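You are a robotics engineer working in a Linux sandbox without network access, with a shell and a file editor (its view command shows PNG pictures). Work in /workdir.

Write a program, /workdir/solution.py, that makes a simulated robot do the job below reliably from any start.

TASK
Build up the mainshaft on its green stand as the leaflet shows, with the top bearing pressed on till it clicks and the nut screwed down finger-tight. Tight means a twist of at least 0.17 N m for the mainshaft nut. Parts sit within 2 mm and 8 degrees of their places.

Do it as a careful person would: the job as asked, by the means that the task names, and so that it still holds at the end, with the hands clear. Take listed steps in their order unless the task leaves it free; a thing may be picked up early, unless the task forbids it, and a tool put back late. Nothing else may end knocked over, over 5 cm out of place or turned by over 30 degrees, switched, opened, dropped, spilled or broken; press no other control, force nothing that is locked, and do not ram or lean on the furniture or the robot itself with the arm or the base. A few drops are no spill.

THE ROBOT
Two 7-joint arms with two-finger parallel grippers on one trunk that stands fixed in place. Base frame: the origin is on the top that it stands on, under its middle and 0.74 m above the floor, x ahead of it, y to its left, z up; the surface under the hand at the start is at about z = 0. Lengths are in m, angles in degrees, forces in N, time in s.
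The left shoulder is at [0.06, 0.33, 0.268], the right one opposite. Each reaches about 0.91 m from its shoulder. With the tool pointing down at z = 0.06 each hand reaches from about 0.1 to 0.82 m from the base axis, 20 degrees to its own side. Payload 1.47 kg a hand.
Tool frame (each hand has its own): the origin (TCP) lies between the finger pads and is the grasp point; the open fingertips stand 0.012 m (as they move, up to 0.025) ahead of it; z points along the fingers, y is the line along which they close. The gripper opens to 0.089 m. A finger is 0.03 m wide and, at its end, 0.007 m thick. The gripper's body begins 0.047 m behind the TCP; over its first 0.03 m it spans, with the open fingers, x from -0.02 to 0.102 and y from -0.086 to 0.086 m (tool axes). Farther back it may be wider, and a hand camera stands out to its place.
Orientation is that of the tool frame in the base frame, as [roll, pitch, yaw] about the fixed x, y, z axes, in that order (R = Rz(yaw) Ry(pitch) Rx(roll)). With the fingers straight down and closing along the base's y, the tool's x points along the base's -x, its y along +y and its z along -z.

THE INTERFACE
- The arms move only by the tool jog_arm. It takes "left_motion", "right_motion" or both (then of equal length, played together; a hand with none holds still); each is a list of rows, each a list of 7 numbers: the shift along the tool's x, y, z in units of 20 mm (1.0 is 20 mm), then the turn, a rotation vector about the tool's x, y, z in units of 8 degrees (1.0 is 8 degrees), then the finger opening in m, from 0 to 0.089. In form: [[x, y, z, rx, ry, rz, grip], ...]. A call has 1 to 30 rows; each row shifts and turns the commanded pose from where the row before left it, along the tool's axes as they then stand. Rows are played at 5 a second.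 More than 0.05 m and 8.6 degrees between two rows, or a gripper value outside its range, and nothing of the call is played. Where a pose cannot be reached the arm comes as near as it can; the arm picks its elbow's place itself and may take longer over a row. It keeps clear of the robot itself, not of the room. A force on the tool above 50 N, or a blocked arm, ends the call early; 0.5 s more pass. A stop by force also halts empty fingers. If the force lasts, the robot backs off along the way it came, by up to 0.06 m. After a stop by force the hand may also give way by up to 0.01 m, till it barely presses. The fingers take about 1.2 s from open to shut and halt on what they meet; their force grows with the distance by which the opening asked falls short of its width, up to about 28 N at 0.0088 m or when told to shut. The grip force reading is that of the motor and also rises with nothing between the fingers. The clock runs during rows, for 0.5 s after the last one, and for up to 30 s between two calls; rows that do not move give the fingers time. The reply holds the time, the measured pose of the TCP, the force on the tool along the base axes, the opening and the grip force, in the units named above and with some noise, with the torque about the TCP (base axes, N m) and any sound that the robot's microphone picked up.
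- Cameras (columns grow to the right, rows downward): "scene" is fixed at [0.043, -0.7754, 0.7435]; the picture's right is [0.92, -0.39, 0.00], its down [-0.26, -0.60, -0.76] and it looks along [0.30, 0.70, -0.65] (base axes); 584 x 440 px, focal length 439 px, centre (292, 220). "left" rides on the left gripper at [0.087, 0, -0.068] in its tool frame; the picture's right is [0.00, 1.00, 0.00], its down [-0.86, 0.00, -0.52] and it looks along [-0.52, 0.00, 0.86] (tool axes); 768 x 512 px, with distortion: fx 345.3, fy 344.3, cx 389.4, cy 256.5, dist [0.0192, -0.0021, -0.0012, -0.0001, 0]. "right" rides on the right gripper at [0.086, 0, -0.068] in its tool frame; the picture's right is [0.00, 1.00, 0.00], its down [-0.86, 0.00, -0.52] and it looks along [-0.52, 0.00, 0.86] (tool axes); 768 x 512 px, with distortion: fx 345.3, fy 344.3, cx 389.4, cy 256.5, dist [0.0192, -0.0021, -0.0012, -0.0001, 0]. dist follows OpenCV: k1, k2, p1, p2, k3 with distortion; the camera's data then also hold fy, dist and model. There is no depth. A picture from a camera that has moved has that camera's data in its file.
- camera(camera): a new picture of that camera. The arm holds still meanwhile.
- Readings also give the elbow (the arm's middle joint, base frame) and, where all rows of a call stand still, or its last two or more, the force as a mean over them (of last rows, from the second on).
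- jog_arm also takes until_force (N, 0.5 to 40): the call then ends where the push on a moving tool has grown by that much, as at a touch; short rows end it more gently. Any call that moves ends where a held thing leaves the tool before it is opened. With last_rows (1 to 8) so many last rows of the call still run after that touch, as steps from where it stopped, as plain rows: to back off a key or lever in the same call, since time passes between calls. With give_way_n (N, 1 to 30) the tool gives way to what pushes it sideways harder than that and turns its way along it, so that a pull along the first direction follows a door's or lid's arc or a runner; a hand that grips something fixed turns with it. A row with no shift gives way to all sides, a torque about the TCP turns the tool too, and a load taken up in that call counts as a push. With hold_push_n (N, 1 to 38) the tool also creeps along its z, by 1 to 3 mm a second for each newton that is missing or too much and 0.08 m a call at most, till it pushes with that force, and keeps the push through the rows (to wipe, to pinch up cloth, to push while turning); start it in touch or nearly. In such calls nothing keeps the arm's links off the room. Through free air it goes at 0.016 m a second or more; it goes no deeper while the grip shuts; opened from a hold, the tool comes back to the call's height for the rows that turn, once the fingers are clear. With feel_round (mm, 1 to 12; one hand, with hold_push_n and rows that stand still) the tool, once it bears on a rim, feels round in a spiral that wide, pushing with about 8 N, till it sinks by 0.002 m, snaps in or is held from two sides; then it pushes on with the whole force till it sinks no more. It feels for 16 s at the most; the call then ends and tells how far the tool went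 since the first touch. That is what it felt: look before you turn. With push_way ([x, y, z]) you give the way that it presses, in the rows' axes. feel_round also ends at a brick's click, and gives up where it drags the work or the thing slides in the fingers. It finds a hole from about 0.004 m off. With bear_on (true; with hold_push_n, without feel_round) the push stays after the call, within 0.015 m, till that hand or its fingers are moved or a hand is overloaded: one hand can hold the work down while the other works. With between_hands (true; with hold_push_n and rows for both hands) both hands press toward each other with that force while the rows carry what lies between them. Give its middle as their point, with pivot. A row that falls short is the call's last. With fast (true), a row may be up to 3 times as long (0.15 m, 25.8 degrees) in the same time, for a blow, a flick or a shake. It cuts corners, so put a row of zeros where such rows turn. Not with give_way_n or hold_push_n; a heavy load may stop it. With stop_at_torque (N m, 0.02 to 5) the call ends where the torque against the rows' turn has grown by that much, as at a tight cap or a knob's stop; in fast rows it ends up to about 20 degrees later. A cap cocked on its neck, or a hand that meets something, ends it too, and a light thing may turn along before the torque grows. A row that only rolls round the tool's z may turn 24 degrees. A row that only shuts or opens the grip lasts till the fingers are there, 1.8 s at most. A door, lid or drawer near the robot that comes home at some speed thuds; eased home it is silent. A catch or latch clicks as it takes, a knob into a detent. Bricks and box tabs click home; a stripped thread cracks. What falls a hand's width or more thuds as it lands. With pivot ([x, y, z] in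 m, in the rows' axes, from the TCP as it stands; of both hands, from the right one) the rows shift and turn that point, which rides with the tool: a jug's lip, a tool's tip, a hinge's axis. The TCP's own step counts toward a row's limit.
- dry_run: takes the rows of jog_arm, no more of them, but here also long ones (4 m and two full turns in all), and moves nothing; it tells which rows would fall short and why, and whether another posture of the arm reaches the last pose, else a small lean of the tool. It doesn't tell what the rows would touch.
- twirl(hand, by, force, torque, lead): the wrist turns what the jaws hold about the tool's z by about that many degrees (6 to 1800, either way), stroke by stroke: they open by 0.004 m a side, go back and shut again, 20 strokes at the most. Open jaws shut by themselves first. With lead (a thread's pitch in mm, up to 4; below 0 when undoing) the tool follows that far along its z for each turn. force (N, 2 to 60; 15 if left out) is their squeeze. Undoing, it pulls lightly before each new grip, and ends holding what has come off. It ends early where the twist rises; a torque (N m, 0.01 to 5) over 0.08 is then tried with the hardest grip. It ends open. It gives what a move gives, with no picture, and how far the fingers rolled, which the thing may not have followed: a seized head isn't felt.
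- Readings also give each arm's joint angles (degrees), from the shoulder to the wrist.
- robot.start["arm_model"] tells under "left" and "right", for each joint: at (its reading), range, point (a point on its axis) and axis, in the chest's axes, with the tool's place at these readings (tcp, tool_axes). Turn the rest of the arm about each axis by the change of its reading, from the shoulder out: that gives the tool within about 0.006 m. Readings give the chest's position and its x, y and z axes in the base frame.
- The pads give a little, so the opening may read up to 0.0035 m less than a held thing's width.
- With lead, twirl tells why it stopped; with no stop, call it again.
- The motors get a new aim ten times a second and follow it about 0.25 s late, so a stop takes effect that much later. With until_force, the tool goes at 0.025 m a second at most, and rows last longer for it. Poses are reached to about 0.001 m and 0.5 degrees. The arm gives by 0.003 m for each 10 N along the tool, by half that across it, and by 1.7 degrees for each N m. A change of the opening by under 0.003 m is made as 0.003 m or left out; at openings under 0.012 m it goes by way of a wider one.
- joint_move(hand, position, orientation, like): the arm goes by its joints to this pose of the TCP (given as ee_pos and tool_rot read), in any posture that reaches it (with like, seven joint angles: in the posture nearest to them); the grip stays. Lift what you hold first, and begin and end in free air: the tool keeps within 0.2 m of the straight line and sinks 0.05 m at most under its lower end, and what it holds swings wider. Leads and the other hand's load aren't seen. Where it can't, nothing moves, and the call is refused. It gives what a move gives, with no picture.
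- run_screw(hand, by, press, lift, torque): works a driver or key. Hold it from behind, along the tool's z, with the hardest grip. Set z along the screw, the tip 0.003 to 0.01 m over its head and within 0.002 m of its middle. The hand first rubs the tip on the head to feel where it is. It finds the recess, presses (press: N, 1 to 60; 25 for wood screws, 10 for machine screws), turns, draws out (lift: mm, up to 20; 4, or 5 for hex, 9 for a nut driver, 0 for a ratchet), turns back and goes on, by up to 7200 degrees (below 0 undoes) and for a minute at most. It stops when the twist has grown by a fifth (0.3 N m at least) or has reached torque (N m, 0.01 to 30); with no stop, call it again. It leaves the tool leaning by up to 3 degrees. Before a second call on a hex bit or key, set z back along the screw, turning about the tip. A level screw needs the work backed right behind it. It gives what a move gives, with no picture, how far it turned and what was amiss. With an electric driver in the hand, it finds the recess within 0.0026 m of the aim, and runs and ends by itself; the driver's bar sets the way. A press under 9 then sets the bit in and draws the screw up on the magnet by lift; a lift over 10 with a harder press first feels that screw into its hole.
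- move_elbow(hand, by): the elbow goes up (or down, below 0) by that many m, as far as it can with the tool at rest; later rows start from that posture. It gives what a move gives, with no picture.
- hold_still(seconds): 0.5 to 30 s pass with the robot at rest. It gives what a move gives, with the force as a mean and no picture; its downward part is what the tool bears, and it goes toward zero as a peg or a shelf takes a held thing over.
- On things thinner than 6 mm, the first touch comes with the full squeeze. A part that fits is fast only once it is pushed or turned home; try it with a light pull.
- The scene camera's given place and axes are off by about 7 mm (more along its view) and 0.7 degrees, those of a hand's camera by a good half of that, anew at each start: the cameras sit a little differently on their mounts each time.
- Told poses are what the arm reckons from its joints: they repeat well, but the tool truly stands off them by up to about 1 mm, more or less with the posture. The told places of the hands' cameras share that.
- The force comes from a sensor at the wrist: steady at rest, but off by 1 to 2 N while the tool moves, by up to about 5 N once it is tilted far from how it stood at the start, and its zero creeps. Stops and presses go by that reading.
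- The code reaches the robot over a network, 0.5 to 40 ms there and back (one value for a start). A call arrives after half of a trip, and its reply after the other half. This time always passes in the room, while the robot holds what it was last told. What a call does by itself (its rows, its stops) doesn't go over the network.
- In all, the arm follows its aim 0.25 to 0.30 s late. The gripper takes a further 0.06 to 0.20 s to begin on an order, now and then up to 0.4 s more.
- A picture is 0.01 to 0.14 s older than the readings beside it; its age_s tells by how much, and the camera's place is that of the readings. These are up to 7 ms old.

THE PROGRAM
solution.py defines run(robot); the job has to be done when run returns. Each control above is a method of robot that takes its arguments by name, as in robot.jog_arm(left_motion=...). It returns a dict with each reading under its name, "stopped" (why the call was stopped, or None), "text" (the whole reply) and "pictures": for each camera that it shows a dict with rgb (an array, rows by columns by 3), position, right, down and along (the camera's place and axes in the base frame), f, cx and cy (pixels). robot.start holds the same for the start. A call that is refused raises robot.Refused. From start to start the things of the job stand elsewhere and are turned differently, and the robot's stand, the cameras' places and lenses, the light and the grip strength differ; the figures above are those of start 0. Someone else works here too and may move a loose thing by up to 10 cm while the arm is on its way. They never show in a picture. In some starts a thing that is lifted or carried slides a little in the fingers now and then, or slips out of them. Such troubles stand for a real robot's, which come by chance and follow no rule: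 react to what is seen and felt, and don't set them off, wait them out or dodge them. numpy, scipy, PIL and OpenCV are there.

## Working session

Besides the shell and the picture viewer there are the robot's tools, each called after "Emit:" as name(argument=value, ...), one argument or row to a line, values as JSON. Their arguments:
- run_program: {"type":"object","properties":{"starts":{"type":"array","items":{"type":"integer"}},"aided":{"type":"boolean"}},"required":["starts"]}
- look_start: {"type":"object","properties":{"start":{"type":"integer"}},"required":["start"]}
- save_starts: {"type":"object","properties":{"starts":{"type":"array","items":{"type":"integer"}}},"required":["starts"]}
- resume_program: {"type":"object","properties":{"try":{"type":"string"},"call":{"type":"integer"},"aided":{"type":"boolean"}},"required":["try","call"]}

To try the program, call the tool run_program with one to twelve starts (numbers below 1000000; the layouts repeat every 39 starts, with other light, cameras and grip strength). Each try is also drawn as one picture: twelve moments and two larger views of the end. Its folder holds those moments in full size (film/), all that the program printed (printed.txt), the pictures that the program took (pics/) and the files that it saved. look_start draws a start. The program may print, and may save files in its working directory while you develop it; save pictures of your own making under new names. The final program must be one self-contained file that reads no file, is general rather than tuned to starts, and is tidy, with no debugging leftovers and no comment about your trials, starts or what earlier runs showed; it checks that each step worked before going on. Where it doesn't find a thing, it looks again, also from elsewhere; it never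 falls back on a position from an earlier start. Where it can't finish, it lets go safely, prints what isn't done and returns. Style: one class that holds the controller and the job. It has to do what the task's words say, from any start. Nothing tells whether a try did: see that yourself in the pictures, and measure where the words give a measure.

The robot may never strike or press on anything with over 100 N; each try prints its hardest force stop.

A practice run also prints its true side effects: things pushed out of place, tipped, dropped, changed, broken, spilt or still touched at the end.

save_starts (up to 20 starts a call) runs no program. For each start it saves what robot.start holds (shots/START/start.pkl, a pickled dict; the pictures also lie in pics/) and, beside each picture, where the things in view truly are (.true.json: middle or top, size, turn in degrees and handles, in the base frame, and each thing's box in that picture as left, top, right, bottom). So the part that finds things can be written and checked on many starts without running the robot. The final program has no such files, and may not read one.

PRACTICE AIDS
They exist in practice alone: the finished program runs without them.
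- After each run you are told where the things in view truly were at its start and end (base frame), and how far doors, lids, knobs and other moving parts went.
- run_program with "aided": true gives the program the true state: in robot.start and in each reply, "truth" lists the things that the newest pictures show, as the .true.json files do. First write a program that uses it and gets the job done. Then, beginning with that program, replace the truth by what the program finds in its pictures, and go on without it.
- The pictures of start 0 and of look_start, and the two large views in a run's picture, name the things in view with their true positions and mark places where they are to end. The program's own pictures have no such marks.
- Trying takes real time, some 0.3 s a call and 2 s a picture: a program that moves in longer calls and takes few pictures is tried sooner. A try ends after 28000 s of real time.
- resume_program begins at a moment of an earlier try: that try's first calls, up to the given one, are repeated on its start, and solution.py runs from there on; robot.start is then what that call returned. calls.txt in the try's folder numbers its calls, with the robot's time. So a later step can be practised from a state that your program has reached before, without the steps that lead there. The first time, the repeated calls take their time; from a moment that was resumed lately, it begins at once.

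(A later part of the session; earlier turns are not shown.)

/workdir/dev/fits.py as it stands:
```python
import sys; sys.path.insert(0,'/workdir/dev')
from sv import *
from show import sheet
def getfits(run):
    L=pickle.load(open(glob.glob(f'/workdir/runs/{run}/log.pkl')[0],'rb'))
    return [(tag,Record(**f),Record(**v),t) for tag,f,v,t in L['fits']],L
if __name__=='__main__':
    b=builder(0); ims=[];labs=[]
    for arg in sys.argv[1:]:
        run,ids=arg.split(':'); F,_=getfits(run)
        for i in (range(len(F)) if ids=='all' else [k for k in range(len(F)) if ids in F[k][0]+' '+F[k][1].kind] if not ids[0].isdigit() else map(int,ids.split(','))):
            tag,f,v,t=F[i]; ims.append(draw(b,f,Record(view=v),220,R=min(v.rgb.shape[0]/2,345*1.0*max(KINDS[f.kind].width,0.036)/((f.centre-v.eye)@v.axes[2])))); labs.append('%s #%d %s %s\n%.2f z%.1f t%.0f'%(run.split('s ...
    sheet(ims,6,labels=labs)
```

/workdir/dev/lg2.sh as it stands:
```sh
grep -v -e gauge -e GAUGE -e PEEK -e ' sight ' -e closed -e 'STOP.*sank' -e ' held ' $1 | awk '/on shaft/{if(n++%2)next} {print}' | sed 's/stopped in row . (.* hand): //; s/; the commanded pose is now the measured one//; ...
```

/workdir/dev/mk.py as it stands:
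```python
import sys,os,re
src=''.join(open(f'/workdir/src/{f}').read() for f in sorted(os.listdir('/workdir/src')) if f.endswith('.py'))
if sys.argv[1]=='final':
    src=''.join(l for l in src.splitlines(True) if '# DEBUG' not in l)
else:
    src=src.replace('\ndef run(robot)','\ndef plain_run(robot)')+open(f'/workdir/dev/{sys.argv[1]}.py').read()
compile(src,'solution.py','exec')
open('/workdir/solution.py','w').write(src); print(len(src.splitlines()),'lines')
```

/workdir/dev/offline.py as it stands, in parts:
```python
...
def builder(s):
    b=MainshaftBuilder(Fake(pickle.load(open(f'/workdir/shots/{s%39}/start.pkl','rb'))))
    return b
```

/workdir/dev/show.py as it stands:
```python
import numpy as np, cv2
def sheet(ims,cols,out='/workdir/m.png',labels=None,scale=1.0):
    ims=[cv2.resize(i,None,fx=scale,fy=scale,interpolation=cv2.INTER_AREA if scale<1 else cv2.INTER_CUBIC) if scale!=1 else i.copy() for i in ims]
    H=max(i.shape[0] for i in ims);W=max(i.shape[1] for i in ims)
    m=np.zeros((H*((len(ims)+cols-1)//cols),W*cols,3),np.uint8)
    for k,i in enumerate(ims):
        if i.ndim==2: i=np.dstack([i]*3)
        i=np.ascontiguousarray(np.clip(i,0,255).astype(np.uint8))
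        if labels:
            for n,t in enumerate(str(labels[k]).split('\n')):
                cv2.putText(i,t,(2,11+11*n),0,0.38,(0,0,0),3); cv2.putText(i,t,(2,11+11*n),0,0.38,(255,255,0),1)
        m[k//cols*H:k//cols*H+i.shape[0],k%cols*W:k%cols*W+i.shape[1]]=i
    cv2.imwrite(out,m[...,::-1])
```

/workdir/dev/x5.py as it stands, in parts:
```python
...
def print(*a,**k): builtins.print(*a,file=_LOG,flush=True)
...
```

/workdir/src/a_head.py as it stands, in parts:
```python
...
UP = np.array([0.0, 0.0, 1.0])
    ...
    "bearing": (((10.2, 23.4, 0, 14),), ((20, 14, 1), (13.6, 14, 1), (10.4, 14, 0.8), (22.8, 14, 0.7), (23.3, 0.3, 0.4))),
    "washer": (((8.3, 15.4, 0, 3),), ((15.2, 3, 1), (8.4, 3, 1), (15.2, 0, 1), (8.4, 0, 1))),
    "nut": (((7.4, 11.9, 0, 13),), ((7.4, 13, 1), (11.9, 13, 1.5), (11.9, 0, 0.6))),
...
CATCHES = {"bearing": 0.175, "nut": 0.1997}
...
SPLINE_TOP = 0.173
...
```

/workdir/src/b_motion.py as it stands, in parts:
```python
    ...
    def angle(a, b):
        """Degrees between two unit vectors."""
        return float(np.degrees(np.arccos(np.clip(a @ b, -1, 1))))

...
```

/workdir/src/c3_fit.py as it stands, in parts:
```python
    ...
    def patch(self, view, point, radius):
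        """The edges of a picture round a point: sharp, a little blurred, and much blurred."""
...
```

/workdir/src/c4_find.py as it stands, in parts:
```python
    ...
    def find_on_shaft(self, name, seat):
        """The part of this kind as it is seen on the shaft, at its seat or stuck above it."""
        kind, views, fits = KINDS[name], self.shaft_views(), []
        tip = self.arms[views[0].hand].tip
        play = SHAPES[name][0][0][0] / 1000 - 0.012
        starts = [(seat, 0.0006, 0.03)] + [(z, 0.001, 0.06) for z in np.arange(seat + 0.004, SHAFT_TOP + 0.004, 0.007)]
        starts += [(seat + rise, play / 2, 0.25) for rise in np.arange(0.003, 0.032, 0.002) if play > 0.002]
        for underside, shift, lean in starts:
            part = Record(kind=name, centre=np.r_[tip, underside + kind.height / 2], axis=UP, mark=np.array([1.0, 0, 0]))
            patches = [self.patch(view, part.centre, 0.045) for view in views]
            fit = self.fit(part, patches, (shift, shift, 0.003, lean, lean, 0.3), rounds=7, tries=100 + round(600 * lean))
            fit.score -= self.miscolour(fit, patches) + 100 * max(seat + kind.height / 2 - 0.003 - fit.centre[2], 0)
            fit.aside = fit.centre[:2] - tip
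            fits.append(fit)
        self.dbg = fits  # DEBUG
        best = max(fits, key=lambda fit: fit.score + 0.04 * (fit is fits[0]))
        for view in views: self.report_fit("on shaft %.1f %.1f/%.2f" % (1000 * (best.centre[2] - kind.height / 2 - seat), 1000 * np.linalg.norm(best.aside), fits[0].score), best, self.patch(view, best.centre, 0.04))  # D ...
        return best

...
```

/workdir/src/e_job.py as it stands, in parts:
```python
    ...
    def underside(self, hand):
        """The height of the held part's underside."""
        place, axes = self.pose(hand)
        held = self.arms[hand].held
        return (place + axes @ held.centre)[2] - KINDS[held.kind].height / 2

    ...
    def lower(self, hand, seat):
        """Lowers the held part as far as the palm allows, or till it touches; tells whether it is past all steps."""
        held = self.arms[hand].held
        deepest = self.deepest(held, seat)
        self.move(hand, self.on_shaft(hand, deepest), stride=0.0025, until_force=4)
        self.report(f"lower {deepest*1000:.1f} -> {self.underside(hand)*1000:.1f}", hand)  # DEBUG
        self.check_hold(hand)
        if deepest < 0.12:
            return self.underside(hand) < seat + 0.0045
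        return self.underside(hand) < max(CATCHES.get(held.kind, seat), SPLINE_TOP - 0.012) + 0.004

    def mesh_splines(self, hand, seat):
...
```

View /workdir/m.png

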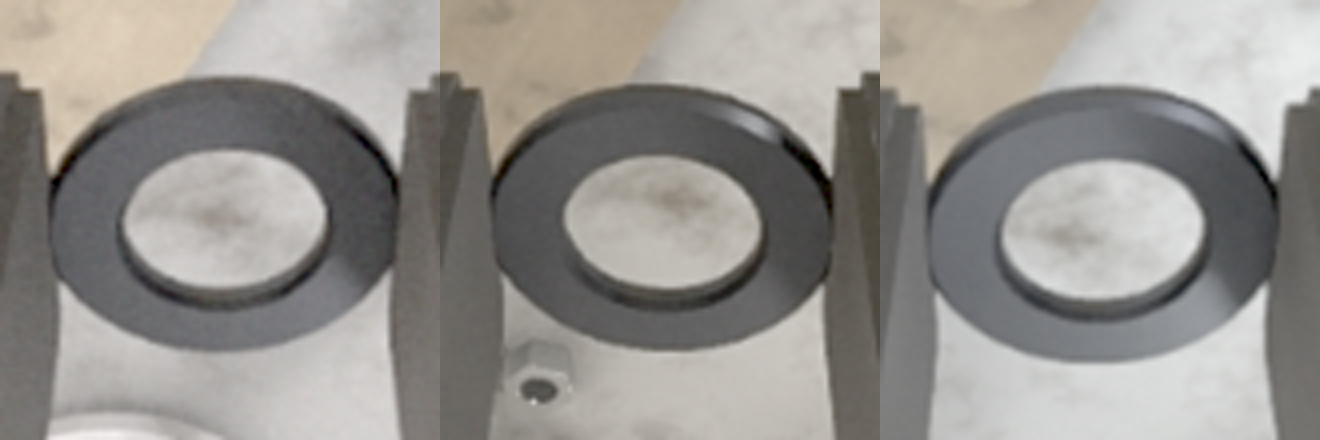

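```bash
cd /workdir; cat > t.py <<'E'
import sys; sys.path.insert(0,'/workdir/dev')
from fits import *
import glob,os
b=builder(0)
G=b.fit.__func__.__globals__
items={'held':[], 'sight':[], 'on shaft':[]}
for d in sorted(glob.glob('runs/032_start*')+glob.glob('runs/029_start*')):
    F,_=getfits(os.path.basename(d))
    for k in items:
        L=[x for x in F if x[0].startswith(k) and x[1].kind=='washer']
        if L:
            tag,f,v,t=L[0]; f.axis=UP; f.mark=np.array([1.,0,0]); items[k].append((f,b.patch(v,f.centre,0.04)))
def ev(circles,rings,k):
    G['SHAPES']['washer']=(rings,circles); out=[]
    for f,p in items[k]:
        fit=max((b.fit(f,[p],(0.002,0.002,0.002,l,l,0.02),rounds=8,tries=120) for l in (0.03,0.15)),key=lambda x:x.score)
        out.append((fit.score,b.angle(fit.axis,UP)))
    return np.mean(out,axis=0).round(2)
for ri,ro,lo,hi in ((8.4,15.2,0,3),(9.1,15.2,0,3),(9.1,15.3,0.5,2.5),(8.8,15.3,0.5,2.5),(8.8,15.3,0,3),(8.5,15.3,0.5,2.5),(9.1,15.3,0.3,2.7),(8.8,15.3,0.3,2.7),(9.4,15.3,0.3,2.7)):
    c=((ro,hi,1),(ri,hi,1),(ro,lo,1),(ri,lo,1)); r=((ri-0.1,15.4,0,3),)
    print(ri,ro,lo,hi,[ev(c,r,k) for k in ('held','sight')],flush=True)
E
python t.py
```

```text
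8.4 15.2 0 3 [array([0.6 , 3.24]), array([0.93, 2.5 ])]
9.1 15.2 0 3 [array([0.82, 1.95]), array([0.92, 2.67])]
9.1 15.3 0.5 2.5 [array([0.87, 1.81]), array([0.89, 2.79])]
8.8 15.3 0.5 2.5 [array([0.9 , 1.99]), array([0.95, 1.75])]
8.8 15.3 0 3 [array([0.69, 4.06]), array([0.95, 1.65])]
8.5 15.3 0.5 2.5 [array([0.79, 2.09]), array([0.99, 1.2 ])]
9.1 15.3 0.3 2.7 [array([0.88, 1.94]), array([0.91, 2.85])]
8.8 15.3 0.3 2.7 [array([0.81, 2.18]), array([0.96, 1.76])]
9.4 15.3 0.3 2.7 [array([0.85, 1.85]), array([0.86, 3.39])]
```

```bash
cd /workdir; sed -i 's/"washer": (((8.3, 15.4, 0, 3),), ((15.2, 3, 1), (8.4, 3, 1), (15.2, 0, 1), (8.4, 0, 1))),/"washer": (((8.7, 15.4, 0, 3),), ((15.3, 2.5, 1), (8.8, 2.5, 1), (15.3, 0.5, 1), (8.8, 0.5, 1))),/' src/a_head.py; grep -n '"washer": (((' src/a_head.py; cat > dev/stats.py <<'E'
import re,glob,sys,collections,numpy as np
H=collections.defaultdict(list); S=collections.defaultdict(list); O=collections.defaultdict(list)
for r in sys.argv[1:]:
  for f in glob.glob(f'/workdir/runs/{r}_start*/log.txt'):
    L=open(f).read().splitlines(); fresh=False
    for i,l in enumerate(L):
        if 'closed' in l: fresh=True
        m=re.match(r'\s+#\d+ held( FAR)? (\w+) .*score ([-\d.]+)',l)
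        if m and fresh and 'pitch' in L[i+1]:
            a,b=map(float,re.search(r'pitch ([-\d.]+) -> ([-\d.]+)',L[i+1]).groups()); H[m[2]].append((bool(m[1]),float(m[3]),b-a)); fresh=False
        m=re.match(r'\s+#\d+ sight (\w+) .*score ([-\d.]+)',l)
        if m: S[m[1]].append(float(m[2]))
        m=re.match(r'\s+#\d+ on shaft ([-\d.]+) ([-\d.]+)/([-\d.]+) (\w+) .*tilt (\d+) score ([-\d.]+)',l)
        if m: O[m[4]].append([float(m[k]) for k in (1,2,5,6)])
for k in H:
    h=np.array(H[k]); o=np.array(O[k]); s=np.array(S[k])
    print('%-8s held n%d far%d score %.2f min %.2f dpitch %.1f±%.1f | sight p5 %.2f med %.2f | shaft dz med %.1f p10 %.1f p90 %.1f aside p90 %.1f score p5 %.2f med %.2f'%(k,len(h),h[:,0].sum(),np.median(h[:,1]),h[:,1].min(),np.median(h[:,2]),h[:,2].std(),*np.percentile(s,(5,50)),*np.percentile(o[:,0],(50,10,90)),np.percentile(o[:,1],90),*np.percentile(o[:,3],(5,50))))
E
python dev/stats.py 029 032
```

```text
53:    "washer": (((8.7, 15.4, 0, 3),), ((15.3, 2.5, 1), (8.8, 2.5, 1), (15.3, 0.5, 1), (8.8, 0.5, 1))),
copper   held n24 far0 score 0.85 min 0.78 dpitch -0.6±0.6 | sight p5 0.86 med 0.97 | shaft dz med -1.2 p10 -1.9 p90 -0.2 aside p90 1.0 score p5 0.81 med 0.86
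needle   held n51 far2 score 0.78 min 0.65 dpitch -0.2±1.9 | sight p5 0.69 med 0.88 | shaft dz med -0.2 p10 -1.7 p90 1.7 aside p90 1.3 score p5 0.45 med 0.57
red      held n25 far2 score 0.70 min 0.64 dpitch 0.1±0.9 | sight p5 0.76 med 0.86 | shaft dz med -0.9 p10 -1.8 p90 0.8 aside p90 1.5 score p5 0.76 med 0.83
brass    held n54 far1 score 0.86 min 0.31 dpitch 0.2±0.6 | sight p5 0.86 med 0.93 | shaft dz med 1.3 p10 0.7 p90 3.0 aside p90 2.2 score p5 0.71 med 0.82
hub      held n24 far0 score 0.52 min 0.42 dpitch 0.7±0.5 | sight p5 0.47 med 0.60 | shaft dz med -0.6 p10 -1.1 p90 0.5 aside p90 0.8 score p5 0.38 med 0.43
shift    held n28 far1 score 0.78 min 0.52 dpitch -0.3±0.7 | sight p5 0.57 med 0.80 | shaft dz med 0.3 p10 -0.5 p90 10.1 aside p90 1.8 score p5 0.62 med 0.67
blue     held n26 far1 score 1.00 min 0.46 dpitch -0.2±0.9 | sight p5 0.99 med 1.07 | shaft dz med 0.9 p10 0.3 p90 1.6 aside p90 1.1 score p5 0.92 med 0.96
yellow   held n24 far0 score 0.97 min 0.87 dpitch -0.0±0.2 | sight p5 0.98 med 1.03 | shaft dz med 0.3 p10 -0.1 p90 0.9 aside p90 0.8 score p5 0.88 med 0.93
spacer   held n24 far2 score 0.71 min 0.59 dpitch -0.2±0.8 | sight p5 0.62 med 0.86 | shaft dz med -0.3 p10 -0.8 p90 0.7 aside p90 1.1 score p5 0.75 med 0.80
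green    held n24 far0 score 0.94 min 0.81 dpitch -0.1±0.2 | sight p5 0.86 med 0.95 | shaft dz med 0.3 p10 0.0 p90 0.7 aside p90 1.0 score p5 0.78 med 0.81
bearing  held n24 far1 score 0.91 min 0.68 dpitch -0.2±0.3 | sight p5 0.75 med 1.02 | shaft dz med 1.1 p10 0.4 p90 2.0 aside p90 0.8 score p5 0.74 med 0.79
washer   held n26 far4 score 0.60 min 0.52 dpitch -1.5±2.3 | sight p5 0.81 med 0.89 | shaft dz med 1.3 p10 0.3 p90 2.1 aside p90 1.0 score p5 0.52 med 0.56
nut      held n24 far0 score 0.67 min 0.56 dpitch 0.0±0.5 | sight p5 0.82 med 0.95 | shaft dz med 4.9 p10 0.3 p90 9.6 aside p90 0.9 score p5 0.57 med 0.65
```

```bash
cd /workdir; for s in 117 122 123 133; do echo "--- $s"; bash dev/lg2.sh runs/032_start$s/log.txt 120 | grep -B3 -A4 'take off' | grep -v -E '^(survey|  [a-z]+ [0-9]+ -?[0-9]+ [0-9]+ t)' ; done
```

```text
--- 117
plan left 135 0 0.018 0.02 [ 38. -16.   0. 152.  -0.  44.  -7.]
  lower 131.4 -> 130.7 l 279.6 0.9 164.3 
  #28 on shaft 10.3 1.8/0.41 shift [281.    0.4 103.3] tilt 13 score 0.70
take off left [-0.7 -0.  -0.8] -0.8 1.29 [ 33.  10.  -0. 107.  37. 102.  42.]
  lower 79.0 -> 81.4 l 283.0 0.6 111.8 TOUCH
  #31 on shaft 0.6 0.6/0.64 shift [279.3  -0.2  93.6] tilt 1 score 0.64
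== brass 519.1
plan left 150 0 0.018 0.03 [ 49. -30.   0. 164.  -0.  46.  19.]
--- 122
plan right 300 -15 0.018 1.13 [ 95.   9.  -5. 131.  18.  28. -45.]
  lower 135.2 -> 135.5 r 230.1 -50.1 165.7 
  #13 on shaft 3.4 0.7/0.86 red [230.3 -49.6  74.4] tilt 3 score 0.86
take off right [-0.7  0.  -0.7] -0.73 1.07 [ 86. -16.   2. 134. -40.  89. -51.]
  lower 56.0 -> 58.8 r 227.0 -47.8 89.7 TOUCH
  #16 on shaft -1.8 0.5/0.84 red [230.4 -49.8  69.2] tilt 1 score 0.84
== brass 328.7
plan left 150 0 0.018 0.04 [ 64. -26.  -0. 161.  -0.  45.  34.]
--
plan left 210 0 0.018 0.22 [ 38. -14.   0. 151.  -0.  43.  68.]
  lower 130.9 -> 130.8 l 228.8 -50.0 165.0 
  #33 on shaft 10.2 3.8/0.39 shift [231.8 -47.5 103.2] tilt 22 score 0.71
take off right [-0.5 -0.  -0.9] -0.8 1.6 [ 53.  18.   0.  94.   7. 121.   9.]
  lower 132.4 -> 132.6 r 229.3 -51.4 162.3 
  #36 on shaft 0.7 1.4/0.65 shift [229.6 -49.9  93.7] tilt 1 score 0.65
== brass 646.9
plan right 195 0 0.018 0.36 [ 20. -44.   0. 172.  -0.  52.   5.]
--- 123
plan left 150 0 0.018 0.37 [ 30. -45.   0. 173.   0.  52.   0.]
  lower 143.4 -> 143.8 l 280.7 99.4 165.5 
  #25 on shaft 3.0 1.0/0.81 brass [280.5 100.9  84. ] tilt 6 score 0.81
take off left [-0.7  0.  -0.7] -0.66 0.99 [ 51.   5.   0. 108.  -6. 108.  -9.]
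  lower 76.0 -> 79.2 l 284.0 97.1 102.1 TOUCH
  #28 on shaft 1.0 0.9/0.87 brass [281.   99.1  82. ] tilt 2 score 0.87
== hub 515.1
plan left 105 15 0.018 0.67 [ 81. -30.  -0. 164.   2.  61.   5.]
--
plan left 165 0 0.018 0.01 [ 11. -17.   0. 154.   0.  44.  -4.]
  lower 131.1 -> 131.0 l 280.1 100.2 164.9 
  #38 on shaft 10.6 2.8/0.45 shift [279.   97.7 103.6] tilt 16 score 0.71
take off left [-0.6 -0.  -0.8] -0.8 1.44 [ 78. -13.   1. 133. -41.  95. -46.]
  lower 127.2 -> 125.7 l 280.8 97.3 155.7 
  #41 on shaft -0.1 0.5/0.64 shift [281.  100.3  92.9] tilt 1 score 0.64
== brass 678.4
plan right 225 0 0.018 0.02 [ 34. -17.  -0. 154.  -0.  43. -11.]
--
plan right 210 0 0.018 0.06 [ 45.  -7.   0. 143.  -0.  44.  15.]
  lower 128.7 -> 128.1 r 278.9 98.3 164.4 
  #57 on shaft 17.1 1.1/0.41 blue [279.3  99.4 131.6] tilt 9 score 0.93
take off left [-0.7  0.  -0.7] -0.8 0.89 [ 75.  -4.   1. 124. -35. 102. -39.]
  lower 100.0 -> 116.0 l 279.7 96.5 145.2 TOUCH
  lower 100.0 -> 105.6 l 279.9 96.1 134.8 TOUCH
  #60 on shaft 0.1 0.5/0.96 blue [280.8 100.5 114.6] tilt 1 score 0.96
== yellow 895.0
--- 133
plan left 30 0 0.018 0.35 [  27.  -10.   -0.  147.    0.   43. -123.]
  lower 131.3 -> 131.3 l 281.1 -98.7 165.0 
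  #34 on shaft 10.0 1.6/0.41 shift [279.3 -98.6 103. ] tilt 15 score 0.68
take off right [-0.6 -0.  -0.8] -0.8 1.27 [ 81. -23.   2. 143. -47.  87. -53.]
  lower 79.0 -> 98.2 r 280.8 -96.1 127.5 TOUCH
  lower 79.0 -> 81.5 r 280.7 -96.1 110.8 TOUCH
  #37 on shaft 0.8 1.0/0.67 shift [279.4 -99.1  93.8] tilt 2 score 0.67
== brass 699.7
```

```bash
cd /workdir; python - <<'E'
p='src/e_job.py'; s=open(p).read()
old='''        return self.underside(hand) < max(CATCHES.get(held.kind, seat), SPLINE_TOP - 0.012) + 0.004
'''
new='''        slack = 0.009 if held.kind == "washer" else 0.004
        return self.underside(hand) < max(CATCHES.get(held.kind, seat), SPLINE_TOP - 0.012) + slack
'''
assert old in s; s=s.replace(old,new); open(p,'w').write(s)
E
python dev/mk.py x4
```

```text
1684 lines
```

Emit:
run_program(
  starts=[141,142,144,146,147,148,149,151,153,154,140,155],
)

```text
start 141: the program ran to its end; ended at 1168 s after 787 calls; force stops 0; side effects: none; picture: runs/033_start141/film.png
truly, at the start (base frame, m): copper thrust ring middle [0.244, -0.061, 0.019], turned -89.0 degrees; needle bearing middle [0.38, 0.077, 0.013], turned 111.0 degrees; red-ringed gear middle [0.438, 0.199, 0.022], turned 100.0 degrees; brass synchro ring middle [0.24, 0.17, 0.02], turned -57.0 degrees; synchro hub middle [0.149, 0.089, 0.009], turned 28.0 degrees; grooved shift sleeve middle [0.325, 0.17, 0.021], turned -35.0 degrees; brass synchro ring middle [0.33, -0.145, 0.02], turned -23.0 degrees; needle bearing middle [0.316, -0.282, 0.018], turned -109.0 degrees; blue-ringed gear middle [0.147, -0.034, 0.013], turned 87.0 degrees; yellow-ringed gear middle [0.413, 0.339, 0.018], turned -6.0 degrees; distance sleeve middle [0.231, 0.25, 0.015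], turned -171.0 degrees; green-ringed gear middle [0.378, -0.258, 0.017], turned -28.0 degrees; black lock washer middle [0.325, 0.34, 0.019], turned 53.0 degrees; mainshaft bearing middle [0.332, -0.049, 0.016], turned 11.0 degrees; mainshaft nut middle [0.093, 0.21, 0.007], turned 176.0 degrees; mainshaft leaflet middle [0.597, -0.012, 0.133], turned -87.0 degrees
truly, at the end (base frame, m): red-ringed gear middle [0.28, 0.049, 0.071], turned 65.0 degrees; grooved shift sleeve middle [0.279, 0.05, 0.093], turned -49.0 degrees; brass synchro ring middle [0.28, 0.049, 0.105], turned 8.0 degrees; blue-ringed gear middle [0.281, 0.049, 0.115], turned 28.0 degrees; yellow-ringed gear middle [0.28, 0.05, 0.137], turned -30.0 degrees; distance sleeve middle [0.28, 0.05, 0.151], turned 160.0 degrees; green-ringed gear middle [0.28, 0.05, 0.165], turned 32.0 degrees; black lock washer middle [0.28, 0.05, 0.189], turned -24.0 degrees; mainshaft bearing middle [0.28, 0.05, 0.18], turned 8.0 degrees; mainshaft nut middle [0.28, 0.05, 0.197], turned -166.0 degrees; pump cover middle [0.29, 0.63, 0.069], turned -90.0 degrees; flange nut middle [0.29, 0.574, 0.082], turned -90.0 degrees; brass wear plate middle [0.29, 0.63, 0.055], turned -90.0 degrees; pump gear middle [0.26, 0.46, 0.036], turned -90.0 degrees; wooden gear block middle [0.26, 0.46, 0.013], turned -90.0 degrees
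needed []

start 142: the program ran to its end; ended at 1106 s after 768 calls; force stops 0; side effects: none; picture: runs/033_start142/film.png
truly, at the start (base frame, m): copper thrust ring middle [0.24, -0.12, 0.019], turned -90.0 degrees; needle bearing middle [0.155, 0.072, 0.013], turned -46.0 degrees; red-ringed gear middle [0.43, 0.19, 0.022], turned 38.0 degrees; brass synchro ring middle [0.24, 0.12, 0.02], turned -57.0 degrees; synchro hub middle [0.44, -0.276, 0.018], turned 112.0 degrees; grooved shift sleeve middle [0.409, -0.003, 0.012], turned -62.0 degrees; brass synchro ring middle [0.325, -0.205, 0.02], turned -24.0 degrees; needle bearing middle [0.093, 0.024, 0.013], turned -118.0 degrees; blue-ringed gear middle [0.292, -0.41, 0.013], turned -21.0 degrees; yellow-ringed gear middle [0.181, 0.212, 0.013], turned 97.0 degrees; distance sleeve middle [0.328, 0.231, 0.015], turned -159.0 degrees; green-ringed gear middle [0.21, -0.054, 0.012], turned -165.0 degrees; black lock washer middle [0.325, 0.29, 0.019], turned 53.0 degrees; mainshaft bearing middle [0.125, -0.075, 0.007], turned -24.0 degrees; mainshaft nut middle [0.367, 0.099, 0.016], turned -57.0 degrees; left gear board middle [0.325, 0.205, 0.009], turned -90.0 degrees
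truly, at the end (base frame, m): red-ringed gear middle [0.28, 0.0, 0.071], turned 11.0 degrees; grooved shift sleeve middle [0.28, 0.0, 0.093], turned -46.0 degrees; brass synchro ring middle [0.28, 0.001, 0.105], turned 39.0 degrees; blue-ringed gear middle [0.28, 0.001, 0.115], turned -5.0 degrees; yellow-ringed gear middle [0.28, 0.0, 0.137], turned 32.0 degrees; distance sleeve middle [0.28, 0.0, 0.151], turned -159.0 degrees; green-ringed gear middle [0.28, 0.0, 0.165], turned 150.0 degrees; black lock washer middle [0.281, 0.0, 0.189], turned -14.0 degrees; mainshaft bearing middle [0.28, 0.0, 0.18], turned -53.0 degrees; mainshaft nut middle [0.28, 0.0, 0.197], turned -43.0 degrees; pump gear middle [0.26, 0.41, 0.036], turned -90.0 degrees; wooden gear block middle [0.26, 0.41, 0.013], turned -90.0 degrees
needed []

start 144: the program ran to its end; ended at 1199 s after 799 calls; force stops 0; side effects: none; picture: runs/033_start144/film.png
truly, at the start (base frame, m): copper thrust ring middle [0.24, -0.12, 0.019], turned -90.0 degrees; red-ringed gear middle [0.404, 0.252, 0.022], turned 33.0 degrees; brass synchro ring middle [0.221, 0.119, 0.02], turned -57.0 degrees; synchro hub middle [0.403, -0.203, 0.018], turned 178.0 degrees; grooved shift sleeve middle [0.348, 0.009, 0.018], turned -139.0 degrees; brass synchro ring middle [0.325, -0.205, 0.02], turned -24.0 degrees; needle bearing middle [0.454, 0.007, 0.013], turned 27.0 degrees; blue-ringed gear middle [0.223, -0.421, 0.013], turned -66.0 degrees; yellow-ringed gear middle [0.398, 0.158, 0.018], turned -82.0 degrees; distance sleeve middle [0.216, 0.02, 0.011], turned -135.0 degrees; green-ringed gear middle [0.198, -0.052, 0.008], turned -7.0 degrees; black lock washer middle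 [0.306, 0.289, 0.019], turned 53.0 degrees; mainshaft bearing middle [0.21, -0.258, 0.016], turned -164.0 degrees; mainshaft nut middle [0.458, 0.074, 0.007], turned 64.0 degrees; right gear board middle [0.325, -0.205, 0.009], turned -90.0 degrees; mainshaft leaflet middle [0.599, 0.09, 0.133], turned -88.0 degrees
truly, at the end (base frame, m): red-ringed gear middle [0.28, 0.001, 0.071], turned 25.0 degrees; grooved shift sleeve middle [0.28, 0.0, 0.093], turned 86.0 degrees; brass synchro ring middle [0.28, 0.0, 0.105], turned 8.0 degrees; blue-ringed gear middle [0.28, 0.0, 0.115], turned -77.0 degrees; yellow-ringed gear middle [0.28, 0.0, 0.137], turned -91.0 degrees; distance sleeve middle [0.28, 0.001, 0.151], turned 98.0 degrees; green-ringed gear middle [0.28, 0.0, 0.165], turned -32.0 degrees; black lock washer middle [0.28, 0.0, 0.189], turned -13.0 degrees; mainshaft bearing middle [0.28, 0.0, 0.18], turned -138.0 degrees; mainshaft nut middle [0.28, 0.0, 0.197], turned -17.0 degrees
needed []

start 146: the program ran to its end; ended at 1443 s after 947 calls; force stops 0; side effects: none; picture: runs/033_start146/film.png
truly, at the start (base frame, m): copper thrust ring middle [0.147, -0.063, 0.019], turned -91.0 degrees; needle bearing middle [0.063, 0.205, 0.013], turned -70.0 degrees; red-ringed gear middle [0.433, 0.382, 0.022], turned -61.0 degrees; brass synchro ring middle [0.24, 0.22, 0.02], turned -57.0 degrees; grooved shift sleeve middle [0.431, 0.047, 0.012], turned 132.0 degrees; brass synchro ring middle [0.23, -0.149, 0.02], turned -25.0 degrees; needle bearing middle [0.353, 0.054, 0.013], turned 154.0 degrees; blue-ringed gear middle [0.308, -0.239, 0.022], turned 178.0 degrees; yellow-ringed gear middle [0.391, 0.255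, 0.018], turned -122.0 degrees; distance sleeve middle [0.196, 0.401, 0.014], turned 139.0 degrees; green-ringed gear middle [0.462, 0.14, 0.008], turned 82.0 degrees; black lock washer middle [0.325, 0.39, 0.019], turned 53.0 degrees; mainshaft bearing middle [0.156, 0.031, 0.007], turned 106.0 degrees; mainshaft nut middle [0.166, 0.153, 0.007], turned -151.0 degrees; left gear board middle [0.325, 0.305, 0.009], turned -90.0 degrees; mainshaft leaflet middle [0.612, 0.076, 0.133], turned -94.0 degrees
truly, at the end (base frame, m): red-ringed gear middle [0.28, 0.101, 0.071], turned -77.0 degrees; brass synchro ring middle [0.281, 0.1, 0.105], turned -88.0 degrees; grooved shift sleeve middle [0.28, 0.1, 0.093], turned 156.0 degrees; blue-ringed gear middle [0.281, 0.1, 0.115], turned 167.0 degrees; yellow-ringed gear middle [0.28, 0.1, 0.137], turned -148.0 degrees; distance sleeve middle [0.28, 0.1, 0.151], turned 156.0 degrees; green-ringed gear middle [0.28, 0.1, 0.165], turned 152.0 degrees; black lock washer middle [0.28, 0.099, 0.189], turned 0.0 degrees; mainshaft bearing middle [0.28, 0.1, 0.18], turned 111.0 degrees; mainshaft nut middle [0.28, 0.1, 0.197], turned -136.0 degrees; wooden gear block middle [0.26, 0.51, 0.013], turned -90.0 degrees
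needed []

start 147: the program ran to its end; ended at 1298 s after 880 calls; force stops 0; side effects: none; picture: runs/033_start147/film.png
truly, at the start (base frame, m): copper thrust ring middle [0.229, -0.113, 0.019], turned -86.0 degrees; needle bearing middle [0.267, 0.347, 0.017], turned -165.0 degrees; red-ringed gear middle [0.259, 0.247, 0.022], turned -39.0 degrees; brass synchro ring middle [0.251, 0.121, 0.02], turned -56.0 degrees; synchro hub middle [0.263, -0.426, 0.009], turned -49.0 degrees; grooved shift sleeve middle [0.155, 0.013, 0.012], turned 7.0 degrees; brass synchro ring middle [0.319, -0.192, 0.02], turned -20.0 degrees; needle bearing middle [0.407, -0.269, 0.022], turned 164.0 degrees; blue-ringed gear middle [0.207, -0.326, 0.018], turned 126.0 degrees; yellow-ringed gear middle [0.1, 0.158, 0.009], turned 180.0 degrees; distance sleeve middle [0.395, 0.037, 0.006], turned -88.0 degrees; green-ringed gear middle [0.371, -0.079, 0.017], turned -47.0 degrees; black lock washer middle [0.332, 0.293, 0.019], turned 54.0 degrees; mainshaft bearing middle [0.139, -0.23, 0.007], turned 162.0 degrees; mainshaft nut middle [0.471, 0.01, 0.007], turned 79.0 degrees; left gear board middle [0.334, 0.208, 0.009], turned -89.0 degrees
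truly, at the end (base frame, m): red-ringed gear middle [0.28, 0.0, 0.071], turned -75.0 degrees; grooved shift sleeve middle [0.28, 0.0, 0.093], turned -7.0 degrees; brass synchro ring middle [0.279, 0.0, 0.105], turned 11.0 degrees; blue-ringed gear middle [0.28, -0.001, 0.115], turned -52.0 degrees; yellow-ringed gear middle [0.28, 0.0, 0.137], turned -149.0 degrees; distance sleeve middle [0.28, 0.0, 0.151], turned -104.0 degrees; green-ringed gear middle [0.28, 0.0, 0.165], turned -31.0 degrees; black lock washer middle [0.279, 0.0, 0.189], turned 103.0 degrees; mainshaft bearing middle [0.28, 0.0, 0.18], turned 102.0 degrees; mainshaft nut middle [0.28, 0.0, 0.197], turned 56.0 degrees; flange nut middle [0.29, 0.636, 0.082], turned -90.0 degrees; pump cover middle [0.29, 0.58, 0.069], turned -90.0 degrees; brass wear plate middle [0.29, 0.58, 0.055], turned -90.0 degrees; flange nut middle [0.29, 0.524, 0.082], turned -90.0 degrees; pump gear middle [0.26, 0.41, 0.036], turned -90.0 degrees; wooden gear block middle [0.26, 0.41, 0.013], turned -90.0 degrees
needed []

start 148: the program ran to its end; ended at 1253 s after 912 calls; force stops 3, the hardest at 50 N; side effects: none; picture: runs/033_start148/film.png
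truly, at the start (base frame, m): copper thrust ring middle [0.24, -0.22, 0.019], turned -90.0 degrees; needle bearing middle [0.088, -0.009, 0.013], turned -72.0 degrees; red-ringed gear middle [0.337, 0.095, 0.022], turned -29.0 degrees; brass synchro ring middle [0.24, 0.02, 0.02], turned -57.0 degrees; synchro hub middle [0.363, -0.47, 0.009], turned 147.0 degrees; grooved shift sleeve middle [0.414, -0.014, 0.021], turned 68.0 degrees; brass synchro ring middle [0.325, -0.305, 0.02], turned -24.0 degrees; needle bearing middle [0.066, -0.14, 0.013], turned -173.0 degrees; blue-ringed gear middle [0.421, -0.353, 0.022], turned 102.0 degrees; yellow-ringed gear middle [0.425, 0.1, 0.018], turned -13.0 degrees; distance sleeve middle [0.222, -0.123, 0.013], turned -36.0 degrees; green-ringed gear middle [0.397, -0.174, 0.015], turned -158.0 degrees; black lock washer middle [0.325, 0.19, 0.019], turned 53.0 degrees; mainshaft bearing middle [0.408, -0.093, 0.007], turned -88.0 degrees; mainshaft nut middle [0.121, 0.187, 0.007], turned -94.0 degrees; mainshaft leaflet middle [0.596, -0.16, 0.133], turned -85.0 degrees
truly, at the end (base frame, m): red-ringed gear middle [0.281, -0.1, 0.071], turned -43.0 degrees; brass synchro ring middle [0.281, -0.1, 0.105], turned -84.0 degrees; grooved shift sleeve middle [0.28, -0.101, 0.093], turned 70.0 degrees; blue-ringed gear middle [0.281, -0.1, 0.115], turned 156.0 degrees; yellow-ringed gear middle [0.28, -0.1, 0.137], turned -29.0 degrees; distance sleeve middle [0.28, -0.1, 0.151], turned -118.0 degrees; green-ringed gear middle [0.28, -0.1, 0.165], turned 152.0 degrees; mainshaft bearing middle [0.28, -0.1, 0.18], turned -38.0 degrees; mainshaft nut middle [0.121, 0.187, 0.007], turned -94.0 degrees
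needed ['bearing', 'washer', 'nut']

start 149: the program ran to its end; ended at 1299 s after 901 calls; force stops 0; side effects: none; picture: runs/033_start149/film.png
truly, at the start (base frame, m): copper thrust ring middle [0.248, -0.107, 0.019], turned -89.0 degrees; needle bearing middle [0.429, 0.285, 0.022], turned -124.0 degrees; red-ringed gear middle [0.34, 0.085, 0.022], turned 16.0 degrees; brass synchro ring middle [0.24, 0.12, 0.02], turned -57.0 degrees; synchro hub middle [0.436, -0.211, 0.018], turned -153.0 degrees; grooved shift sleeve middle [0.06, 0.128, 0.012], turned -160.0 degrees; brass synchro ring middle [0.335, -0.191, 0.02], turned -23.0 degrees; needle bearing middle [0.161, -0.264, 0.013], turned 51.0 degrees; blue-ringed gear middle [0.366, 0.003, 0.013], turned 163.0 degrees; yellow-ringed gear middle [0.115, -0.011, 0.009], turned -60.0 degrees; distance sleeve middle [0.207, 0.298, 0.015], turned 99.0 degrees; green-ringed gear middle [0.128, -0.09, 0.008], turned 112.0 degrees; black lock washer middle [0.325, 0.29, 0.019], turned 53.0 degrees; mainshaft bearing middle [0.428, -0.079, 0.016], turned -152.0 degrees; mainshaft nut middle [0.187, -0.004, 0.007], turned 149.0 degrees; left gear board middle [0.325, 0.205, 0.009], turned -90.0 degrees
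truly, at the end (base frame, m): red-ringed gear middle [0.28, 0.0, 0.071], turned 38.0 degrees; brass synchro ring middle [0.28, 0.0, 0.105], turned -93.0 degrees; grooved shift sleeve middle [0.28, 0.0, 0.093], turned 104.0 degrees; blue-ringed gear middle [0.279, 0.0, 0.115], turned -123.0 degrees; yellow-ringed gear middle [0.28, 0.0, 0.137], turned -90.0 degrees; distance sleeve middle [0.28, 0.0, 0.151], turned 54.0 degrees; green-ringed gear middle [0.28, 0.0, 0.165], turned 94.0 degrees; black lock washer middle [0.28, 0.0, 0.189], turned -22.0 degrees; mainshaft bearing middle [0.28, 0.0, 0.18], turned -124.0 degrees; mainshaft nut middle [0.28, 0.0, 0.197], turned 179.0 degrees; flange nut middle [0.29, 0.636, 0.082], turned -90.0 degrees; pump cover middle [0.29, 0.58, 0.069], turned -90.0 degrees; brass wear plate middle [0.29, 0.58, 0.055], turned -90.0 degrees; flange nut middle [0.29, 0.524, 0.082], turned -90.0 degrees; wooden gear block middle [0.26, 0.41, 0.013], turned -90.0 degrees
needed []

start 151: the program ran to its end; ended at 969 s after 706 calls; force stops 0; side effects: none; picture: runs/033_start151/film.png
truly, at the start (base frame, m): copper thrust ring middle [0.264, -0.536, 0.019], turned -93.0 degrees; needle bearing middle [0.316, -0.317, 0.022], turned 75.0 degrees; red-ringed gear middle [0.41, -0.377, 0.013], turned 156.0 degrees; brass synchro ring middle [0.24, -0.28, 0.02], turned -57.0 degrees; synchro hub middle [0.173, -0.457, 0.009], turned -177.0 degrees; grooved shift sleeve middle [0.256, -0.153, 0.021], turned 87.0 degrees; brass synchro ring middle [0.345, -0.625, 0.02], turned -27.0 degrees; needle bearing middle [0.227, -0.636, 0.022], turned 86.0 degrees; blue-ringed gear middle [0.437, -0.705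, 0.022], turned -164.0 degrees; yellow-ringed gear middle [0.082, -0.093, 0.009], turned 22.0 degrees; distance sleeve middle [0.458, -0.186, 0.012], turned 133.0 degrees; green-ringed gear middle [0.454, -0.457, 0.008], turned -127.0 degrees; black lock washer middle [0.325, -0.11, 0.019], turned 53.0 degrees; mainshaft bearing middle [0.052, -0.626, 0.007], turned -19.0 degrees; mainshaft nut middle [0.372, -0.277, 0.016], turned -169.0 degrees; flange nut middle [0.29, 0.124, 0.082], turned -90.0 degrees
truly, at the end (base frame, m): red-ringed gear middle [0.279, -0.4, 0.071], turned 152.0 degrees; brass synchro ring middle [0.279, -0.4, 0.081], turned -95.0 degrees; grooved shift sleeve middle [0.28, -0.4, 0.093], turned 20.0 degrees; brass synchro ring middle [0.28, -0.4, 0.105], turned -5.0 degrees; blue-ringed gear middle [0.279, -0.4, 0.115], turned -133.0 degrees; yellow-ringed gear middle [0.28, -0.4, 0.137], turned 30.0 degrees; distance sleeve middle [0.281, -0.4, 0.151], turned 85.0 degrees; green-ringed gear middle [0.28, -0.4, 0.165], turned -27.0 degrees; black lock washer middle [0.28, -0.4, 0.189], turned 17.0 degrees; mainshaft bearing middle [0.28, -0.4, 0.18], turned 50.0 degrees; mainshaft nut middle [0.28, -0.4, 0.197], turned 180.0 degrees; flange nut middle [0.29, 0.236, 0.082], turned -90.0 degrees; pump cover middle [0.29, 0.18, 0.069], turned -90.0 degrees; brass wear plate middle [0.29, 0.18, 0.055], turned -90.0 degrees; flange nut middle [0.29, 0.124, 0.082], turned -90.0 degrees; right gear board middle [0.345, -0.625, 0.009], turned -93.0 degrees
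needed []

start 153: the program ran to its end; ended at 1125 s after 797 calls; force stops 0; side effects: none; picture: runs/033_start153/film.png
truly, at the start (base frame, m): copper thrust ring middle [0.24, -0.17, 0.019], turned -90.0 degrees; needle bearing middle [0.381, -0.02, 0.013], turned 5.0 degrees; red-ringed gear middle [0.431, 0.195, 0.022], turned -152.0 degrees; brass synchro ring middle [0.256, 0.07, 0.02], turned -56.0 degrees; synchro hub middle [0.393, -0.138, 0.018], turned -40.0 degrees; grooved shift sleeve middle [0.125, -0.086, 0.012], turned -120.0 degrees; brass synchro ring middle [0.325, -0.255, 0.02], turned -24.0 degrees; needle bearing middle [0.443, -0.008, 0.013], turned 156.0 degrees; blue-ringed gear middle [0.128, -0.24, 0.013], turned -33.0 degrees; yellow-ringed gear middle [0.085, 0.154, 0.009], turned 8.0 degrees; distance sleeve middle [0.157, 0.089, 0.006], turned -112.0 degrees; green-ringed gear middle [0.329, -0.433, 0.008], turned -128.0 degrees; black lock washer middle [0.338, 0.242, 0.019], turned 54.0 degrees; mainshaft bearing middle [0.433, -0.207, 0.016], turned 88.0 degrees; mainshaft nut middle [0.218, 0.163, 0.016], turned -27.0 degrees; mainshaft leaflet middle [0.599, -0.106, 0.133], turned -89.0 degrees
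truly, at the end (base frame, m): red-ringed gear middle [0.279, -0.051, 0.071], turned 175.0 degrees; grooved shift sleeve middle [0.28, -0.05, 0.093], turned -104.0 degrees; brass synchro ring middle [0.281, -0.05, 0.105], turned 17.0 degrees; blue-ringed gear middle [0.281, -0.05, 0.115], turned -126.0 degrees; yellow-ringed gear middle [0.28, -0.05, 0.137], turned 28.0 degrees; distance sleeve middle [0.28, -0.05, 0.151], turned -97.0 degrees; green-ringed gear middle [0.28, -0.05, 0.165], turned -89.0 degrees; black lock washer middle [0.28, -0.05, 0.189], turned 51.0 degrees; mainshaft bearing middle [0.28, -0.05, 0.18], turned 116.0 degrees; mainshaft nut middle [0.28, -0.05, 0.197], turned -38.0 degrees; pump cover middle [0.29, 0.53, 0.069], turned -90.0 degrees; brass wear plate middle [0.29, 0.53, 0.055], turned -90.0 degrees; flange nut middle [0.29, 0.474, 0.082], turned -90.0 degrees
needed []

start 154: the program ran to its end; ended at 1732 s after 1197 calls; force stops 0; side effects: none; picture: runs/033_start154/film.png
truly, at the start (base frame, m): copper thrust ring middle [0.24, -0.22, 0.019], turned -90.0 degrees; needle bearing middle [0.383, -0.129, 0.013], turned 148.0 degrees; red-ringed gear middle [0.241, 0.119, 0.022], turned -110.0 degrees; brass synchro ring middle [0.24, 0.02, 0.02], turned -57.0 degrees; synchro hub middle [0.112, -0.079, 0.009], turned -176.0 degrees; grooved shift sleeve middle [0.359, 0.053, 0.021], turned 29.0 degrees; brass synchro ring middle [0.325, -0.305, 0.02], turned -24.0 degrees; needle bearing middle [0.18, -0.124, 0.013], turned -38.0 degrees; blue-ringed gear middle [0.149, -0.478, 0.013], turned -142.0 degrees; yellow-ringed gear middle [0.08, 0.069, 0.009], turned 108.0 degrees; distance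 sleeve middle [0.41, 0.214, 0.015], turned -81.0 degrees; green-ringed gear middle [0.372, -0.465, 0.008], turned 159.0 degrees; black lock washer middle [0.325, 0.19, 0.019], turned 53.0 degrees; mainshaft bearing middle [0.388, -0.379, 0.016], turned -96.0 degrees; mainshaft nut middle [0.382, -0.052, 0.007], turned -161.0 degrees; right gear board middle [0.325, -0.305, 0.009], turned -90.0 degrees
truly, at the end (base frame, m): red-ringed gear middle [0.28, -0.099, 0.071], turned -130.0 degrees; grooved shift sleeve middle [0.28, -0.1, 0.093], turned -49.0 degrees; brass synchro ring middle [0.28, -0.1, 0.105], turned -24.0 degrees; blue-ringed gear middle [0.28, -0.1, 0.115], turned -130.0 degrees; yellow-ringed gear middle [0.28, -0.1, 0.137], turned 88.0 degrees; distance sleeve middle [0.28, -0.1, 0.151], turned -87.0 degrees; green-ringed gear middle [0.28, -0.1, 0.165], turned -86.0 degrees; black lock washer middle [0.28, -0.1, 0.189], turned 47.0 degrees; mainshaft bearing middle [0.28, -0.1, 0.18], turned -45.0 degrees; mainshaft nut middle [0.28, -0.1, 0.197], turned -174.0 degrees; pump cover middle [0.29, 0.48, 0.069], turned -90.0 degrees
needed []

start 140: the program ran to its end; ended at 1172 s after 805 calls; force stops 0; side effects: none; picture: runs/033_start140/film.png
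truly, at the start (base frame, m): copper thrust ring middle [0.255, -0.164, 0.019], turned -89.0 degrees; needle bearing middle [0.36, 0.12, 0.022], turned 148.0 degrees; red-ringed gear middle [0.416, -0.018, 0.013], turned -113.0 degrees; brass synchro ring middle [0.24, 0.07, 0.02], turned -57.0 degrees; synchro hub middle [0.115, 0.038, 0.009], turned -3.0 degrees; grooved shift sleeve middle [0.044, 0.16, 0.012], turned 107.0 degrees; brass synchro ring middle [0.342, -0.247, 0.02], turned -23.0 degrees; needle bearing middle [0.143, -0.158, 0.013], turned -33.0 degrees; blue-ringed gear middle [0.234, -0.468, 0.013], turned 33.0 degrees; yellow-ringed gear middle [0.258, 0.161, 0.018], turned 150.0 degrees; distance sleeve middle [0.427, 0.24, 0.015], turned 33.0 degrees; green-ringed gear middle [0.053, -0.125, 0.008], turned 20.0 degrees; black lock washer middle [0.325, 0.24, 0.019], turned 53.0 degrees; mainshaft bearing middle [0.377, -0.439, 0.007], turned 17.0 degrees; mainshaft nut middle [0.306, 0.074, 0.016], turned -32.0 degrees; left gear board middle [0.325, 0.155, 0.009], turned -90.0 degrees
truly, at the end (base frame, m): red-ringed gear middle [0.28, -0.05, 0.071], turned -126.0 degrees; brass synchro ring middle [0.28, -0.05, 0.105], turned -86.0 degrees; grooved shift sleeve middle [0.28, -0.051, 0.093], turned 108.0 degrees; blue-ringed gear middle [0.28, -0.05, 0.115], turned 15.0 degrees; yellow-ringed gear middle [0.28, -0.05, 0.137], turned 152.0 degrees; distance sleeve middle [0.281, -0.05, 0.151], turned 18.0 degrees; green-ringed gear middle [0.28, -0.05, 0.165], turned 32.0 degrees; black lock washer middle [0.28, -0.05, 0.189], turned 38.0 degrees; mainshaft bearing middle [0.28, -0.05, 0.18], turned 92.0 degrees; mainshaft nut middle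 [0.28, -0.05, 0.197], turned -44.0 degrees
needed []

start 155: the program ran to its end; ended at 1313 s after 894 calls; force stops 0; side effects: none; picture: runs/033_start155/film.png
truly, at the start (base frame, m): copper thrust ring middle [0.213, -0.242, 0.019], turned -97.0 degrees; needle bearing middle [0.424, 0.092, 0.022], turned -34.0 degrees; red-ringed gear middle [0.43, 0.167, 0.022], turned 47.0 degrees; brass synchro ring middle [0.233, 0.028, 0.02], turned -59.0 degrees; synchro hub middle [0.398, -0.327, 0.018], turned 49.0 degrees; grooved shift sleeve middle [0.303, 0.12, 0.021], turned 167.0 degrees; brass synchro ring middle [0.287, -0.337, 0.02], turned -31.0 degrees; needle bearing middle [0.141, -0.382, 0.017], turned -174.0 degrees; blue-ringed gear middle [0.158, -0.108, 0.013], turned 90.0 degrees; yellow-ringed gear middle [0.389, -0.128, 0.009], turned -72.0 degrees; distance sleeve middle [0.211, 0.108, 0.015], turned -34.0 degrees; green-ringed gear middle [0.392, -0.428, 0.017], turned 52.0 degrees; black lock washer middle [0.324, 0.195, 0.019], turned 51.0 degrees; mainshaft bearing middle [0.144, -0.454, 0.013], turned 113.0 degrees; mainshaft nut middle [0.363, -0.059, 0.007], turned -42.0 degrees; left gear board middle [0.321, 0.11, 0.009], turned -92.0 degrees
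truly, at the end (base frame, m): red-ringed gear middle [0.28, -0.099, 0.071], turned 16.0 degrees; grooved shift sleeve middle [0.28, -0.099, 0.093], turned 168.0 degrees; brass synchro ring middle [0.28, -0.099, 0.105], turned 8.0 degrees; blue-ringed gear middle [0.28, -0.099, 0.115], turned 94.0 degrees; yellow-ringed gear middle [0.28, -0.1, 0.137], turned -31.0 degrees; distance sleeve middle [0.28, -0.1, 0.151], turned -64.0 degrees; green-ringed gear middle [0.28, -0.1, 0.165], turned 88.0 degrees; black lock washer middle [0.28, -0.1, 0.189], turned 45.0 degrees; mainshaft bearing middle [0.28, -0.1, 0.18], turned -92.0 degrees; mainshaft nut middle [0.28, -0.1, 0.197], turned -28.0 degrees
needed []
```

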